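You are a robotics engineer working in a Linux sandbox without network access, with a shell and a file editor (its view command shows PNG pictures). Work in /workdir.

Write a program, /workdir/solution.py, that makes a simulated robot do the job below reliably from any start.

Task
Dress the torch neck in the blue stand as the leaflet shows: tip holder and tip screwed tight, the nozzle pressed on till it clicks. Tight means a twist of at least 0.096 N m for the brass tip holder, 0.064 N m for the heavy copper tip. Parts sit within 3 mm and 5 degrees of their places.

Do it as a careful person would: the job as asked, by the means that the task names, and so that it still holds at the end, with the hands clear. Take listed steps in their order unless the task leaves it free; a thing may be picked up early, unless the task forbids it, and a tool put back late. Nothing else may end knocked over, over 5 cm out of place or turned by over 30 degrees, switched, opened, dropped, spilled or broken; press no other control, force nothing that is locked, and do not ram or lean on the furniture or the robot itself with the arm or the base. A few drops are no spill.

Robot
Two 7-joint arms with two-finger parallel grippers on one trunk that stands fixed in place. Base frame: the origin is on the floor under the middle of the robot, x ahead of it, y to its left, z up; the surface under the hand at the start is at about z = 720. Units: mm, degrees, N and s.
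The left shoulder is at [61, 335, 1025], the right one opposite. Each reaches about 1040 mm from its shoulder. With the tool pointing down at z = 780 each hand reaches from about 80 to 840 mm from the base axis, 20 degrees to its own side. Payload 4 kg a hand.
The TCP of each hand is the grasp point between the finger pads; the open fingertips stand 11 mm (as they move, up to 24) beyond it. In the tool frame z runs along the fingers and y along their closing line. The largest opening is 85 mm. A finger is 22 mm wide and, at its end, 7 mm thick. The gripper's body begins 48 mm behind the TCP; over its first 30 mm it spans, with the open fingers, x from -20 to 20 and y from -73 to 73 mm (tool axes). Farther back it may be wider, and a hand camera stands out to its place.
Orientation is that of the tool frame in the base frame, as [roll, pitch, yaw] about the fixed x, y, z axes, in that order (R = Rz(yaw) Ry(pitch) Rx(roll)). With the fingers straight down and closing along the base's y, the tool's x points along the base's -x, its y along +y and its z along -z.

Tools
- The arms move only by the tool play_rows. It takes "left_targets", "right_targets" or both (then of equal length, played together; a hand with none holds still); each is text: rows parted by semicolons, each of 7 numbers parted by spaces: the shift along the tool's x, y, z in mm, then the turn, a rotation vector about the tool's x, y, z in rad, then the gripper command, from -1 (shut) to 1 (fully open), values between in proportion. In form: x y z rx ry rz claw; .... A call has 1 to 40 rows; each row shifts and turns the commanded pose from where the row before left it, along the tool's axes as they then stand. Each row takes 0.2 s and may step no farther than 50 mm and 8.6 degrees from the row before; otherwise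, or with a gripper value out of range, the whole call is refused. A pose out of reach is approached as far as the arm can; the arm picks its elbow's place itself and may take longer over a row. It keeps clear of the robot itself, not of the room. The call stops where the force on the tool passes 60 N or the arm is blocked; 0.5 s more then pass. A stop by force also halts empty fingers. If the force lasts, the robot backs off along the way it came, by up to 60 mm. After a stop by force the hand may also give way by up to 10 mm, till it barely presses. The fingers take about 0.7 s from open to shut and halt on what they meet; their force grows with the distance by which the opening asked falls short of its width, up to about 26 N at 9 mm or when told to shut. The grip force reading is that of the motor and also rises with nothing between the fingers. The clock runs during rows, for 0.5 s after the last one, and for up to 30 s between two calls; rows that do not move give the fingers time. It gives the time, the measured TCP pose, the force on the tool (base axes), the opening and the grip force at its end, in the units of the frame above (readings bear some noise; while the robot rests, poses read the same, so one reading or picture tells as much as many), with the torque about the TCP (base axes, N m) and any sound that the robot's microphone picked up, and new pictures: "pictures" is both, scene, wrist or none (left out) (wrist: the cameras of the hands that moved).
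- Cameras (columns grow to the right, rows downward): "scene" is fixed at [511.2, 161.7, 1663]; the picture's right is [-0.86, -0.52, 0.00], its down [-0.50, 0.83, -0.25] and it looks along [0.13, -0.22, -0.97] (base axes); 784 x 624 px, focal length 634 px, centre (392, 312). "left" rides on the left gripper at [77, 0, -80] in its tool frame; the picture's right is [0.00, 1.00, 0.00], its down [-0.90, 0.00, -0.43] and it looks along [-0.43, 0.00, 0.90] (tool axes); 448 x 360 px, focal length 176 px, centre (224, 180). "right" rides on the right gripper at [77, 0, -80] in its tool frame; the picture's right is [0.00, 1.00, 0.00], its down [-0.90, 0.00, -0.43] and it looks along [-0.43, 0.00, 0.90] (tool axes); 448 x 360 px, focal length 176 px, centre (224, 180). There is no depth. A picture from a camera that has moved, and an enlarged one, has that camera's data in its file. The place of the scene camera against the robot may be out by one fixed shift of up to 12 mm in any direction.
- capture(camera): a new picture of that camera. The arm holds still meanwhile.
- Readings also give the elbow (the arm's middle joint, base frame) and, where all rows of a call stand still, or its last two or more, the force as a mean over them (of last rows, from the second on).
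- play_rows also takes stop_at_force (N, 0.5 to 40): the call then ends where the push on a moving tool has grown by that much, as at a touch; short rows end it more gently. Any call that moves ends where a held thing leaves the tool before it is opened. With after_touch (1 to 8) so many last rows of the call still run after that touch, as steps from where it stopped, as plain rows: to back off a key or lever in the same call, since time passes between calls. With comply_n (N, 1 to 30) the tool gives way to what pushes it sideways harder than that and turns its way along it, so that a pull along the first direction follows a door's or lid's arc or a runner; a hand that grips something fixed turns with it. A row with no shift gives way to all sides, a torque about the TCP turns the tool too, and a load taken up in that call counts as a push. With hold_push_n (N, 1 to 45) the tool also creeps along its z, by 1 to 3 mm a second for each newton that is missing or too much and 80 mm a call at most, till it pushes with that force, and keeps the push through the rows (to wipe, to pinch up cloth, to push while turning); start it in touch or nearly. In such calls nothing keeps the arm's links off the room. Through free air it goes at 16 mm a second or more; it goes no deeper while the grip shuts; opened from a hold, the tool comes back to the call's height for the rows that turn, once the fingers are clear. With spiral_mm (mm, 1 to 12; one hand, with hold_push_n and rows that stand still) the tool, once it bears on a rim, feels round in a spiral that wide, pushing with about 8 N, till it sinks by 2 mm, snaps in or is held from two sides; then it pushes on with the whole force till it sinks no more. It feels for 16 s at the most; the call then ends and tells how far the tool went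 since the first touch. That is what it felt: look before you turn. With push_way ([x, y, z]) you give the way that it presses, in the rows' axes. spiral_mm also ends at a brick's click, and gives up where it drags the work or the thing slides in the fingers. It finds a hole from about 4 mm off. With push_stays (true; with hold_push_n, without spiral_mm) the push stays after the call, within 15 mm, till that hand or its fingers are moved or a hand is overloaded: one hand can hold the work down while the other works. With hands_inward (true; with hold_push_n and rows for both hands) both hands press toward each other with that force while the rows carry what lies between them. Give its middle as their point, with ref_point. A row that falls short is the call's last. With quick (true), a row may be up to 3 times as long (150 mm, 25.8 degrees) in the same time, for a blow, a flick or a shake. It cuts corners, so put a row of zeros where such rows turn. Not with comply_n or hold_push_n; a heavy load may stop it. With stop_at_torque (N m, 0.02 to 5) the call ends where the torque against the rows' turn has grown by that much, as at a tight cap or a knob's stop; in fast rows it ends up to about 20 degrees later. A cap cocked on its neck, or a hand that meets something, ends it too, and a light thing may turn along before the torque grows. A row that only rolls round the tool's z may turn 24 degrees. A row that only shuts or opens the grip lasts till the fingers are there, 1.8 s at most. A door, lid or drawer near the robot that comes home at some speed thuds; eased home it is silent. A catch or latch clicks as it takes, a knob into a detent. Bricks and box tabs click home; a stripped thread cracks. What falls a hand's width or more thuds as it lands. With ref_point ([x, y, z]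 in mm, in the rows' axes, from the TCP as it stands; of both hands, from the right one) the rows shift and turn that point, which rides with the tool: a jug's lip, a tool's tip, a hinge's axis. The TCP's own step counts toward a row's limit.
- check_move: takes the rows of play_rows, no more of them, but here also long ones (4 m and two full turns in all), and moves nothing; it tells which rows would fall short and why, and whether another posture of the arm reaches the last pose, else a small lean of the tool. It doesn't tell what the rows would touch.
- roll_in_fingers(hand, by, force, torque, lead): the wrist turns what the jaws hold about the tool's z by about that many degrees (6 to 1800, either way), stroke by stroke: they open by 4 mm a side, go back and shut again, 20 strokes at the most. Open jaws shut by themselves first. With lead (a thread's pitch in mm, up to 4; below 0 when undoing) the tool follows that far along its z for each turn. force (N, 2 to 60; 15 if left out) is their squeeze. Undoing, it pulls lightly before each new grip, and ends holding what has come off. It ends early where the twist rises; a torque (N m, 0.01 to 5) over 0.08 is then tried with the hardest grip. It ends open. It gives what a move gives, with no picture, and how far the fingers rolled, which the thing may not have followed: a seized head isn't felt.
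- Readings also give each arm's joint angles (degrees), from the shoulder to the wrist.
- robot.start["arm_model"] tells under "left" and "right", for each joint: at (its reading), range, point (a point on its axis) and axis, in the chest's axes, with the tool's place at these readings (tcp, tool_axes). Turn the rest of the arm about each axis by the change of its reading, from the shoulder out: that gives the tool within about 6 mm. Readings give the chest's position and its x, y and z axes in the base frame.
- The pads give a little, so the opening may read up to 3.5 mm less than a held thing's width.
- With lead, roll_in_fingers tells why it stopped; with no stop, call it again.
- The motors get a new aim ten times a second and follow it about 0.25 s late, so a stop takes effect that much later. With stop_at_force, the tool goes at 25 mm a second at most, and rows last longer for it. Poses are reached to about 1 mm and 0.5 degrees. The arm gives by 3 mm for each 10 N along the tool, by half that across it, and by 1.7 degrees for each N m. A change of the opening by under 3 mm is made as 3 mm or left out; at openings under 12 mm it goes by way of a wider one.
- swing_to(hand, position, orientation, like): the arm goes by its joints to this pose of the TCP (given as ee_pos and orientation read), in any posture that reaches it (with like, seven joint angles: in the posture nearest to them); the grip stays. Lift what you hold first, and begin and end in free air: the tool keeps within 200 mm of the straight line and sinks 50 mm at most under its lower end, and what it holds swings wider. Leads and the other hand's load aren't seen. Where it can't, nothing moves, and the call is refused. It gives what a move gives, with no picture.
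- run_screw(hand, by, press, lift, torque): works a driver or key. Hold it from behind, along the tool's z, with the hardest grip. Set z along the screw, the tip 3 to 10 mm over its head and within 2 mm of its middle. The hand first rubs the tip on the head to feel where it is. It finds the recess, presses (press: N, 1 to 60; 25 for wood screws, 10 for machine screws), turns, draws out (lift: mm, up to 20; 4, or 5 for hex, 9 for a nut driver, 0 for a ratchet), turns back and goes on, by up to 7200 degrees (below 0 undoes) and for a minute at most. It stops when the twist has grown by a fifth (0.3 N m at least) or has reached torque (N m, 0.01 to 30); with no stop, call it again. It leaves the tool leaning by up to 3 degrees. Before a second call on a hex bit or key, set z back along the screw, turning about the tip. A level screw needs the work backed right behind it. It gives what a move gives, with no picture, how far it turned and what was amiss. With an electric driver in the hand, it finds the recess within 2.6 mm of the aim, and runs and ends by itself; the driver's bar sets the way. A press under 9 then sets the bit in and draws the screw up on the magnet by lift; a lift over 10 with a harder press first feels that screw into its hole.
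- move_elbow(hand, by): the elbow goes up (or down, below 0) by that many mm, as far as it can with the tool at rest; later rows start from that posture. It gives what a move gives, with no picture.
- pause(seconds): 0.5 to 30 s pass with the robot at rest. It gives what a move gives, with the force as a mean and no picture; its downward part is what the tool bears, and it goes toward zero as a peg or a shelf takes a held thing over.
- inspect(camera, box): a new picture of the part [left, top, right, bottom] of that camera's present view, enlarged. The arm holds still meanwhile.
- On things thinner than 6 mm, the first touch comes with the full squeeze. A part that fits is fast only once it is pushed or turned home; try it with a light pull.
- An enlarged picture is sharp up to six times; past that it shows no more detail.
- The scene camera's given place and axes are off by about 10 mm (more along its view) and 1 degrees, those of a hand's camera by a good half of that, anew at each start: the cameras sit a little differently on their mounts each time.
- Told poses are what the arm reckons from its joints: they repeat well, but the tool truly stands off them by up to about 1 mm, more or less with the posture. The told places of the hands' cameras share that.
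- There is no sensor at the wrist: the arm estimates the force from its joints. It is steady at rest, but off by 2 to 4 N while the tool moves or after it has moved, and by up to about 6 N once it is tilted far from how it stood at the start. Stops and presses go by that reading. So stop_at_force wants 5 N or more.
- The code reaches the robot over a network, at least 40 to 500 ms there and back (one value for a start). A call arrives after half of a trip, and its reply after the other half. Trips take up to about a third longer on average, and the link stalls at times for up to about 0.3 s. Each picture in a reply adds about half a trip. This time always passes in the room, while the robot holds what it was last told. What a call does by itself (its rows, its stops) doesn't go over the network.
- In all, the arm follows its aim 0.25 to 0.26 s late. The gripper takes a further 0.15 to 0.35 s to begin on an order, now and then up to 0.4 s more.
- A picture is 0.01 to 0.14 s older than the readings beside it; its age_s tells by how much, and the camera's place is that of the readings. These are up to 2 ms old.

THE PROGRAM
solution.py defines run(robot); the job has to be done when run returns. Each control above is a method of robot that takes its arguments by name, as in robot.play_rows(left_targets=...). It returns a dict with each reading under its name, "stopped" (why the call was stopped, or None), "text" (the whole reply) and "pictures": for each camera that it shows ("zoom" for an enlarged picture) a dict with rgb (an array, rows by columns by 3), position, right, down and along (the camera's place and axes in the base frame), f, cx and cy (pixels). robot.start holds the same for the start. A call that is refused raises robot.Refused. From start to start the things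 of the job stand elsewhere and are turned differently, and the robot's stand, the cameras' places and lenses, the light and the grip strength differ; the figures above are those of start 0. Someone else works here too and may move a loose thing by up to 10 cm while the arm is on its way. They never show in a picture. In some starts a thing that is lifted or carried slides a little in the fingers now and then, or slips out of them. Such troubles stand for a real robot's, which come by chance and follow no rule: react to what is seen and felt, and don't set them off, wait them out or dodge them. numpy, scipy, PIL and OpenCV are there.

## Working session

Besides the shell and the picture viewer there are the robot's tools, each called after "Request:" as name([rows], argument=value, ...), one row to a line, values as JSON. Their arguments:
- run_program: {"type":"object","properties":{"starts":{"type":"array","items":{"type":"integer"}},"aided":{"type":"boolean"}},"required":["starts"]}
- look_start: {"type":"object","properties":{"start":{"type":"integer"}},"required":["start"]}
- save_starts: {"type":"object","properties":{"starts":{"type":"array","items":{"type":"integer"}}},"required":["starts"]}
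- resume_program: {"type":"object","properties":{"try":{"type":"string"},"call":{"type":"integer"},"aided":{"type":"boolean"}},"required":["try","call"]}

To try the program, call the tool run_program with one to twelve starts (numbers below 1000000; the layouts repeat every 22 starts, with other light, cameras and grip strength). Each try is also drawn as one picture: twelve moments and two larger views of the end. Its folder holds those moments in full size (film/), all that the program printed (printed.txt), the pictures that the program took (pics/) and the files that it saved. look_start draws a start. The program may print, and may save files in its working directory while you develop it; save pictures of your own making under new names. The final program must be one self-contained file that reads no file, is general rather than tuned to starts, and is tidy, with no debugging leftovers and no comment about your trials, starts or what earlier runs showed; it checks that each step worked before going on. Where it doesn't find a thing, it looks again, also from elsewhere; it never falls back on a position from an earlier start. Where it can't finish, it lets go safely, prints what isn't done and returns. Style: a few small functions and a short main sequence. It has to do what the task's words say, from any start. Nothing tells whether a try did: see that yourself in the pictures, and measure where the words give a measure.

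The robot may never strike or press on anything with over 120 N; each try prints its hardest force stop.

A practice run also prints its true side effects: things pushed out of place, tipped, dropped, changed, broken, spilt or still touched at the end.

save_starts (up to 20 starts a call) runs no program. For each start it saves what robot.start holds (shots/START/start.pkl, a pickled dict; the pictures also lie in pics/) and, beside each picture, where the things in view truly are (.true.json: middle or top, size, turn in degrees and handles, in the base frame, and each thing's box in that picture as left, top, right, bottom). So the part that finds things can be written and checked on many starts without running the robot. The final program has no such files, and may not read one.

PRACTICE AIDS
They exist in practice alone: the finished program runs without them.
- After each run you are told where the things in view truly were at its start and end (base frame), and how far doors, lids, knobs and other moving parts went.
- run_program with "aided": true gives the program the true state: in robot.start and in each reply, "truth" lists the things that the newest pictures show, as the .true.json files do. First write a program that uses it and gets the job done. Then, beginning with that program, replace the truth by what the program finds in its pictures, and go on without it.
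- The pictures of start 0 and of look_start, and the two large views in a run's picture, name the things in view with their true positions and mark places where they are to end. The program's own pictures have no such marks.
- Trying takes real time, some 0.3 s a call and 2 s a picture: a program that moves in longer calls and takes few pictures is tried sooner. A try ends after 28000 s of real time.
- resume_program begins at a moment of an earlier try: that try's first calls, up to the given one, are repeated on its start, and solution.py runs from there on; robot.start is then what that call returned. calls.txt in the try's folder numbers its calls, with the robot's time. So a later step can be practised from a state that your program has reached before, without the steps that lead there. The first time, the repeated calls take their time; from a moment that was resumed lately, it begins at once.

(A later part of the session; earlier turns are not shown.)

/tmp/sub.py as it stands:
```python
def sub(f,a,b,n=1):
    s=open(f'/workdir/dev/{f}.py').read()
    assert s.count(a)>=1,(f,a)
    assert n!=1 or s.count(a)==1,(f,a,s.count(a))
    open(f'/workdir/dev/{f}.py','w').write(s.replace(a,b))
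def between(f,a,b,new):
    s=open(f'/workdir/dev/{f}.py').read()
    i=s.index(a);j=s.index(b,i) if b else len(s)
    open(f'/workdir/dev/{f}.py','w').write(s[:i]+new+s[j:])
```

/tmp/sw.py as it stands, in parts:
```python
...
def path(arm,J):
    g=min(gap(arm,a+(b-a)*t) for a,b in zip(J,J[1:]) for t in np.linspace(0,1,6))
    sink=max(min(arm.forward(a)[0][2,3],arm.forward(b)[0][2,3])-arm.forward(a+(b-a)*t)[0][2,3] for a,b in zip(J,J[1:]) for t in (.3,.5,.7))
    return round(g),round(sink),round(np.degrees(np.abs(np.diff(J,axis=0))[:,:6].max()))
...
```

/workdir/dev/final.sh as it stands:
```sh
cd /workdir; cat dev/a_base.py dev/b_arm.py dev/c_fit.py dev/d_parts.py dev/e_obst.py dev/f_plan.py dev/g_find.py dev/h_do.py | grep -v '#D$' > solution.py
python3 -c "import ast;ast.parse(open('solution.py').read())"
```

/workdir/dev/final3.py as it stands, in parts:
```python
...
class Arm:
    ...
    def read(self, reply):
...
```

```bash
cd /workdir; ls runs | tail -n +81 | grep -v "^04[03]\|^03[279]" | tr '\n' ' '; echo; for r in runs/033_* runs/034_*; do echo $r; cut -c1-520 $r/log.txt | tail -32; done; cut -c1-600 runs/010_start0/printed.txt | tail -40
```

```text
033_start24 034_start24 035_start32 035_start33 035_start34 035_start35 035_start36 035_start37 035_start38 035_start39 035_start40 035_start41 036_start35 038_start42 041_start55 042_start55 
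runs/033_start24
runs/034_start24
[896 1436s] limit 0.2 2 shut 0 ff 0.1 went 80 t -0.060 -0.100 -0.110  | shut 1 ff 33.9 went 3 t -0.420 -0.310 -0.270 stopped in row 3 (left hand): the torque grew by the amount asked; the commanded pose is now the measured one -148.0
[908 1448s] limit 0.04 8 shut 0 ff 0.0 went 17 t -0.280 -0.020 -0.020 stopped in row 4 (left hand): the torque grew by the amount asked; the commanded pose is now the measured one | shut 1 ff 33.6 went 1 t -0.370 -0.170 -0.140 stopped in row 2 (left hand): the torque grew by the amount asked; the commanded pose is now the measured one -148.0
[920 1464s] limit 0.07 8 shut 0 ff 0.1 went 80 t -0.150 -0.270 -0.270  | shut 1 ff 33.9 went 2 t -0.350 -0.240 -0.200 stopped in row 2 (left hand): the torque grew by the amount asked; the commanded pose is now the measured one -148.0
[933 1479s] limit 0.1 8 shut 0 ff 0.1 went 52 t -0.170 -0.200 -0.150 stopped in row 8 (left hand): the torque grew by the amount asked; the commanded pose is now the measured one | shut 1 ff 33.7 went 2 t -0.160 -0.320 -0.280 stopped in row 2 (left hand): the torque grew by the amount asked; the commanded pose is now the measured one -148.0
[944 1493s] limit 0.14 8 shut 0 ff 0.1 went 27 t -0.300 -0.230 -0.190 stopped in row 5 (left hand): the torque grew by the amount asked; the commanded pose is now the measured one | shut 1 ff 33.7 went 24 t -0.180 -0.090 -0.060 stopped in row 5 (left hand): the torque grew by the amount asked; the commanded pose is now the measured one -148.0
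[956 1508s] limit 0.2 8 shut 0 ff 0.0 went 18 t -0.320 -0.240 -0.250 stopped in row 3 (left hand): the torque grew by the amount asked; the commanded pose is now the measured one | shut 1 ff 33.5 went 80 t -0.160 -0.050 -0.070  -148.0
[974 1529s] static [-0.24, -0.15, -0.1, -0.12, -0.12, -0.2, -0.14, -0.07, -0.3, -0.32, -0.32, -0.33, -0.34] -148.0
[992 1549s] static [-0.23, -0.12, -0.08, -0.12, -0.09, -0.07, -0.09, -0.19, -0.28, -0.32, -0.32, -0.32, -0.33] -148.0
[1008 1567s] static [-0.49, -0.3, -0.28, -0.21, -0.27, -0.3, -0.08, -0.03, -0.19, -0.22, -0.22, -0.22, -0.23] -148.0
[1008 1567s] time: 1567.4
left_ee_pos: [704.7, 54.5, 880.9]
left_orientation: [179.9, -10.0, -43.2]
left_force: [-0.6, -2.0, 0.7]
left_mean force: [-0.4, -1.26, 0.53]
left_ft_torque: [0.42, -0.15, -0.23]
left_width: 22.7
left_finger_force: 0.1
left_joint angles: [17.8, 55.9, -9.8, 48.7, 5.0, 66.4, 18.9]
left_elbow: [393.1, 228.8, 1260.9]
right_ee_pos: [480.3, -399.8, 999.3]
right_orientation: [179.9, 0.0, 0.2]
right_force: [0.7, 1.4, -0.6]
right_mean force: [0.64, 1.26, -0.66]
right_ft_torque: [-0.32, -0.03, -0.21]
right_width: 21.1
right_finger_force: 0.0
right_joint angles: [-12.6, 18.7, -4.2, 92.8, 1.5, 68.5, 8.3]
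right_elbow: [190.1, -365.1, 1424.2]
left joints allow a turn about the tool's z of: [170.0, -210.0]
chest position: [-0.1, 0.0, 1024.8]
chest axes: [[1.0, 0.0, 0.0], [0.0, 1.0, 0.0], [0.0, 0.0, 1.0]]
[1009 1570s] experiment over run:1405 fit_part:1389 fasten:1370 screw_tight:1520
at right p [639.9 -53.4 864.1] aimerr [0.  0.3 0.6] q [ 22.  55.  -8.  53.   7.  72. -29.] F [ 1.7 -0.5 -0.4] w 28.3 None
roll right p [639.4 -53.9 863.1] aimerr [-0.5 -0.2 -0.4] q [ 24.  55.  -4.  53.   3.  73. -27.] F [ 1.9 -0.7  0.1] w 20.0 None
fingers rolled: 360.0 | strokes: 4 [-0.05, 0.23, -0.05] 154.7 [ 1. -0. -0.]
  truth brass tip holder [639.0, -53.0, 840.0] 0 141.0
  truth blue torch neck stand [615.0, -71.0, 774.0] 0 36.0
roll right p [641.  -53.9 860.4] aimerr [ 1.1 -0.2 -3.1] q [  37.   56.   30.   55.  -26.   74. -162.] F [ 1.2 -0.6  0.4] w 20.0 None
fingers rolled: 870.0 | strokes: 6 [0.1, 0.08, -0.06] 215.8 [-0.87 -0.5  -0.01]
  truth brass tip holder [639.0, -53.0, 836.0] 0 -8.0
  truth blue torch neck stand [615.0, -71.0, 774.0] 0 36.0
roll right p [640.1 -54.2 859.7] aimerr [ 0.2 -0.5 -3.8] q [ 24.  55.  -4.  54.   4.  71. -10.] F [ 2.6 -0.6  0.8] w 20.7 the twist at the wrist rose to the torque asked for
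fingers rolled: 192.0 | strokes: 4 | stopped: the twist at the wrist rose to the torque asked for [0.03, 0.32, -0.01] 253.1 [0.95 0.31 0.01]
  truth brass tip holder [639.0, -53.0, 835.0] 0 156.0
  truth blue torch neck stand [615.0, -71.0, 774.0] 0 36.0
```

```bash
cd /workdir; cat dev/x2.py; ls runs/035_start3[245] runs/039_start64 runs/039_start72 | grep -v "^k" | tr '\n' ' '
```

```text
def fit_part(job, part):
    part = PARTS[4]; thread = part.thread
    arm, lean, half = stance(job, thread.height)
    note('stance', arm.name, lean, half)
    measure_neck(job, arm, stations(arm, over_neck(job, arm, lean, 0, thread.height), 40))
    arm.grip(23)
    job.loose = part
    for lean, h in ((lean, 57), (lean, 61), (lean, 65), (lean+8, 57), (0, 57), (5, 57)):
        if not arm.reaches(over_neck(job, arm, lean, 0, h)): note('no reach', lean); continue
        arm.move_over(over_neck(job, arm, lean, 0, 102))
        arm.settle(over_neck(job, arm, lean, 0, h + 5))
        arm.grip(0); f0 = arm.force[2]; z0 = arm.pose[2, 3]; out = []
        for k in range(9):
            arm.follow([shifted(arm.aim, -Z * 1.0), shifted(arm.aim, -Z * 2.0)])
            out.append(f"{z0 - arm.pose[2, 3]:.1f}/{arm.force[2] - f0:.1f}")
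            if z0 - arm.pose[2, 3] > 5 or arm.force[2] - f0 > 38: break
        f1 = arm.force[2]
        arm.aim = arm.pose
        arm.follow([arm.aim]); arm.grip(23)
        note('push', lean, h, ' '.join(out), 'after', arm.force[2] - f0)
        arm.settle(over_neck(job, arm, lean, 0, h)); arm.turned = 0
        tw = [stroke(job, arm, lean, h, 5, -5) for _ in range(6)]
        note('twist', np.round(tw, 2), np.mean(tw), strokes[-1]); strokes.clear()
    arm.move(shifted(arm.aim, 50 * Z), 10)
    raise Lost('experiment over')
runs/035_start32: calls.txt film film.png log.txt pics printed.txt solution.py state0181.pkl state0289.pkl state0561.pkl state0628.pkl state0964.pkl state1113.pkl trace.txt  runs/035_start34: calls.txt film film.png log.txt pics printed.txt solution.py state0185.pkl state0279.pkl state0494.pkl state0561.pkl state0950.pkl state1061.pkl trace.txt  runs/035_start35: calls.txt film film.png log.txt pics printed.txt solution.py state0187.pkl state0257.pkl state0422.pkl state0492.pkl state0917.pkl state1029.pkl trace.txt  runs/039_start64: calls.txt film film.png log.txt pics printed.txt solution.py state0185.pkl state0249.pkl state0422.pkl state0502.pkl state0845.pkl state0953.pkl trace.txt  runs/039_start72: calls.txt film film.png log.txt pics printed.txt solution.py state0177.pkl state0298.pkl state0519.pkl state0593.pkl state0840.pkl state1079.pkl trace.txt 
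```

```bash
cd /workdir; python3 - <<'E'
import glob,re,numpy as np
for f in sorted(glob.glob('runs/035_*/log.txt')):
    L=open(f).read().split('\n')
    for i,l in enumerate(L):
        if ' run tip' in l:
            a=[float(x) for x in re.findall(r'@(-?\d+\.\d)',l)];b=[float(x) for x in re.findall(r'@(-?\d+\.\d)',L[i+1])]
            F=re.findall(r'/(\d+)@',l)[-1];half=int(l.split()[6])
            d=[(x-y+20)%360-20 for x,y in zip(a,a[1:])]
            print(f[5:16],'F',F,'total',sum(d)+(a[-1]-b[-1]),[int(v) for v in d],int(a[-1]-b[-1]))
E
```

```text
035_start32 F 24 total 1439.0 [180, 180, 181, 180, 180, 181, 180, 177, 0, 0] 0
035_start33 F 39 total 1440.0 [120, 120, 120, 120, 120, 120, 120, 120, 121, 119, 120, 119, 1, 0, 0, 0, 0, 0] 0
035_start34 F 28 total 1454.0 [121, 120, 120, 120, 120, 120, 120, 120, 120, 120, 120, 116, 17, 0, 0, 0, 0, 0, 0] 0
035_start35 F 29 total 1440.0 [120, 120, 120, 120, 120, 120, 120, 119, 121, 120, 119, 115, 4, 2, 0, 0] 0
035_start36 F 37 total 1440.0 [119, 121, 120, 120, 120, 119, 120, 121, 120, 120, 120, 113, 7, 0, 0, 0] 0
035_start37 F 38 total 1440.0 [180, 180, 180, 180, 180, 181, 180, 179, 0, 0, 0] 0
035_start39 F 42 total 1441.0 [120, 119, 120, 120, 120, 121, 119, 120, 121, 119, 120, 120, 2, 0, 0, 0, 0] 0
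035_start40 F 28 total 1440.0 [180, 179, 180, 179, 180, 179, 179, 174, 10, 0, 0] 0
035_start41 F 42 total 1440.0 [179, 180, 180, 180, 180, 180, 180, 173, 8, 0, 0] 0
```

```bash
cd /workdir; grep -n "#" solution.py | grep -v "# -----" | cut -c1-150; python3 - <<'E'
from PIL import Image
import glob
fs=[f'/workdir/runs/043_start{k}/film.png' for k in (54,76,77,86,60,63,66,67,68,70)]
S=Image.new('RGB',(5*380,2*302))
for i,f in enumerate(fs):
    g=sorted(glob.glob(f.replace('film.png','film/*.png')))[-1]
    S.paste(Image.open(g).convert('RGB').resize((380,302),Image.LANCZOS),(i%5*380,i//5*302))
S.save('/tmp/ends.png')
E
```

```text
20:COLLAR = 797.0                          # about how high the stand holds the neck's collar
21:CLEAR = 895.0                           # above this height a hand passes over everything on the table
22:RACK = np.array([240.0, 475.0])         # the near corner of the tall rack, as near as it ever stands on the left
23:ARM, HAND = 735.0, 309.5                # shoulder to wrist, stretched; wrist to TCP
24:FINGERTIP = 24.0                        # beyond the TCP, at the openings used here
142:        self.errors = np.zeros(13)      # by how much the camera is off on its mount (6), and each joint off its reading
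143:        self.white = np.zeros(2)        # the chroma that the camera gives the grey table
144:        self.collar = COLLAR            # how high the camera shows the neck's collar
145:        self.load = None                # points of the held part, in the tool frame
146:        self.grasp = None               # how it was picked up
147:        self.turned = 0.0               # how far the hand stands turned on a thread
381:BORDER = 100                            # pixels around a map of edges
382:ERRORS = np.r_[[7] * 3, [0.012] * 3, [0.002] * 7]       # how large an arm's errors are likely to be
591:    height: float                       # of the fingertips on the neck, to turn the part by its round body
593:    extra: float                        # turns to go on for after the part should be home
600:    colour: tuple                       # bounds of its chroma
601:    poses: list                         # the ways in which it can stand, lie or lean
602:    zone: tuple                         # the heights between which it can be gripped
603:    hem: float                          # the fingers stay above this height, to set it on
604:    entry: float                        # once it is this low on the neck, it has found its way
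605:    perch: float                        # where it rests when let go of
606:    seat: float                         # where it sits in the end
608:    plain: float = 0.56                 # the share of its edges that pictures must show to leave no doubt of it
742:GAP = 3.0                               # between an open finger and the part
856:LOOKOUTS = (640, 200, 15), (700, 60, 25), (640, 400, 15), (720, 250, 30)        # x, y to the arm's side, lean
857:# Ways to hold the hand over a point: its lean, tilt aside and roll, then where the point lies in the tool frame.
870:        self.neck = None                # the pose of the neck's collar
871:        self.fitted = STUD              # the shape of the neck with the parts that are fast
872:        self.loose = None               # the part that is on the neck, but not fast yet
873:        self.sits = None                # that part's pose
874:        self.height = 0.0               # and its height on the neck
875:        self.seen = {}                  # where each part was seen last, off the neck
1156:          (1.5, 1.3), (-1.5, -1.3), (1.5, -1.3), (-1.5, 1.3)]   # where to feel for the way in
1157:NIPPED, SLIPPING = 0.2, 0.04            # the twist in N m that the wrist reads on a tight hexagon, and as the pads slip
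```

View /tmp/ends.png

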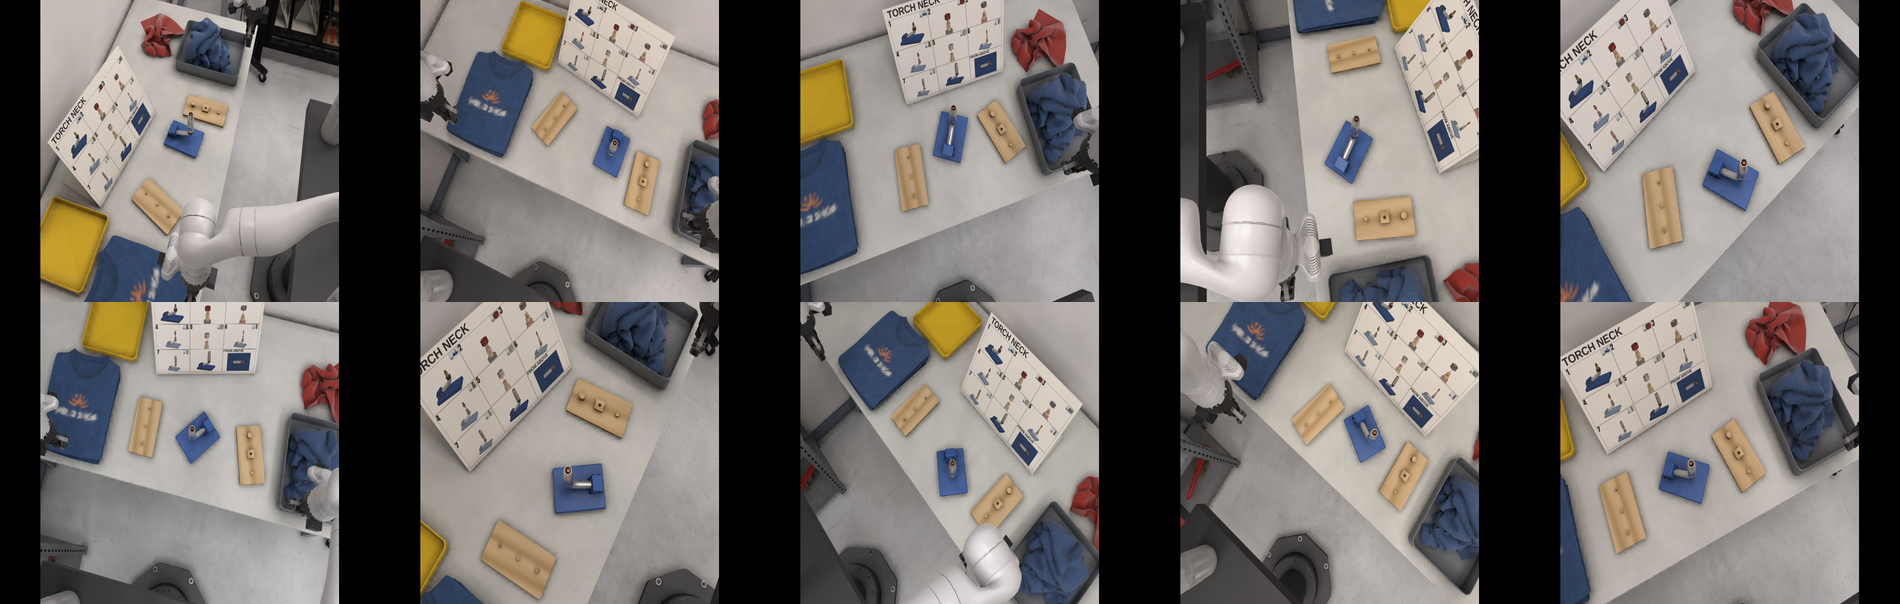

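View /workdir/runs/043_start63/film.png

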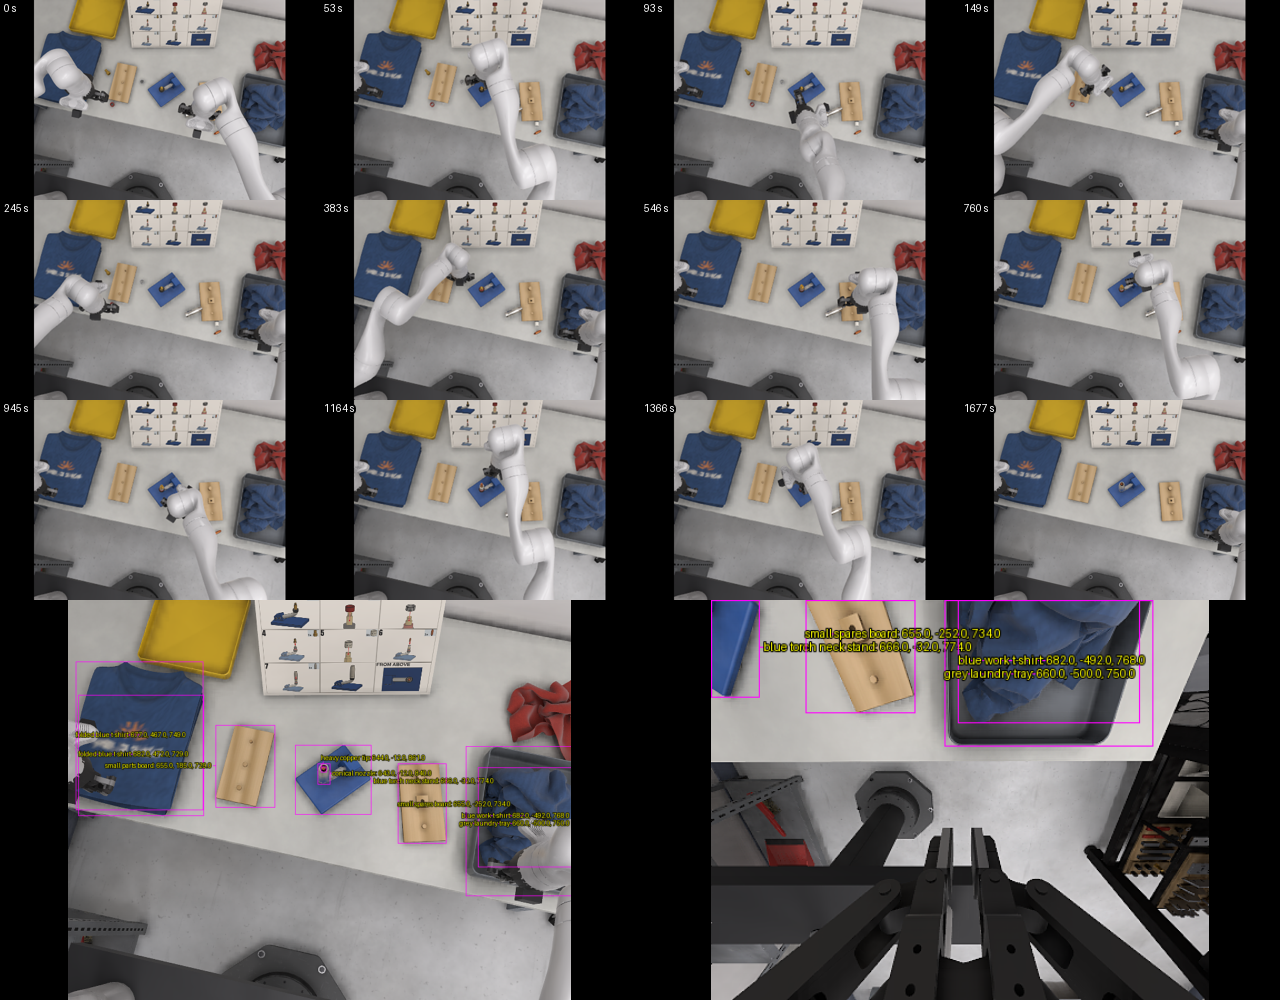

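```bash
cd /workdir; for r in runs/03[259]_*; do echo -n "$(basename $r): "; grep -h "pressed\|sits nozzle" $r/log.txt | awk '/pressed/{printf "P%s:%s ",$5,$6} /sits/{s=$0; sub(/.*sits nozzle \[/,"",s); sub(/\].*/,"",s); n=split(s,a," "); printf "z=%s ",a[n]}'; echo; done
```

```text
032_start22: z=19.24 P18:True z=1.4 
032_start23: z=12.92 P18:True z=1.66 
032_start24: z=13.49 P18:True z=0.97 
032_start25: z=13.7 P18:True z=1.08 
032_start26: z=19. P18:True z=1.63 
032_start27: z=13.67 P18:True z=2.2 
032_start28: z=13.73 P18:True z=1.38 
032_start29: z=14.12 P18:True z=1.57 
032_start30: z=15.26 P18:True z=1.73 
032_start31: z=20.36 P18:True z=1.49 
035_start32: z=12.93 P18:True z=1.53 
035_start33: z=13.32 P18:True z=1.37 
035_start34: z=19.86 P18:True z=0.99 
035_start35: z=13.84 P18:True z=1.66 
035_start36: z=12.92 P18:True z=1.52 
035_start37: z=12.98 P18:True z=2.42 
035_start38: 
035_start39: z=12.87 P18:True z=1.41 
035_start40: z=19.3 P18:True z=3.1 
035_start41: z=13.4 P18:True z=1.32 
039_start62: z=13.67 P18:True z=1.08 
039_start64: z=20.37 P18:True z=1.9 
039_start65: z=13.82 P18:True z=1.42 
039_start69: z=19.17 P18:True z=1.56 
039_start71: z=13.39 P18:True z=1.29 
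039_start72: z=19.15 P18:True z=1.46 
```

```bash
cd /workdir; python3 - <<'E'
import sys; sys.path.insert(0,'/tmp')
from sub import *
sub('a_base',"# the near corner of the tall rack, as near as it ever stands on the left","# the arms keep out from behind and left of this corner: a tall rack is there")
E
sh dev/final.sh; cp solution.py dev/final4.py; diff dev/final3.py dev/final4.py; awk 'length>120' solution.py | wc -l
```

```text
22c22
< RACK = np.array([240.0, 475.0])         # the near corner of the tall rack, as near as it ever stands on the left
---
> RACK = np.array([240.0, 475.0])         # the arms keep out from behind and left of this corner: a tall rack is there
0
```

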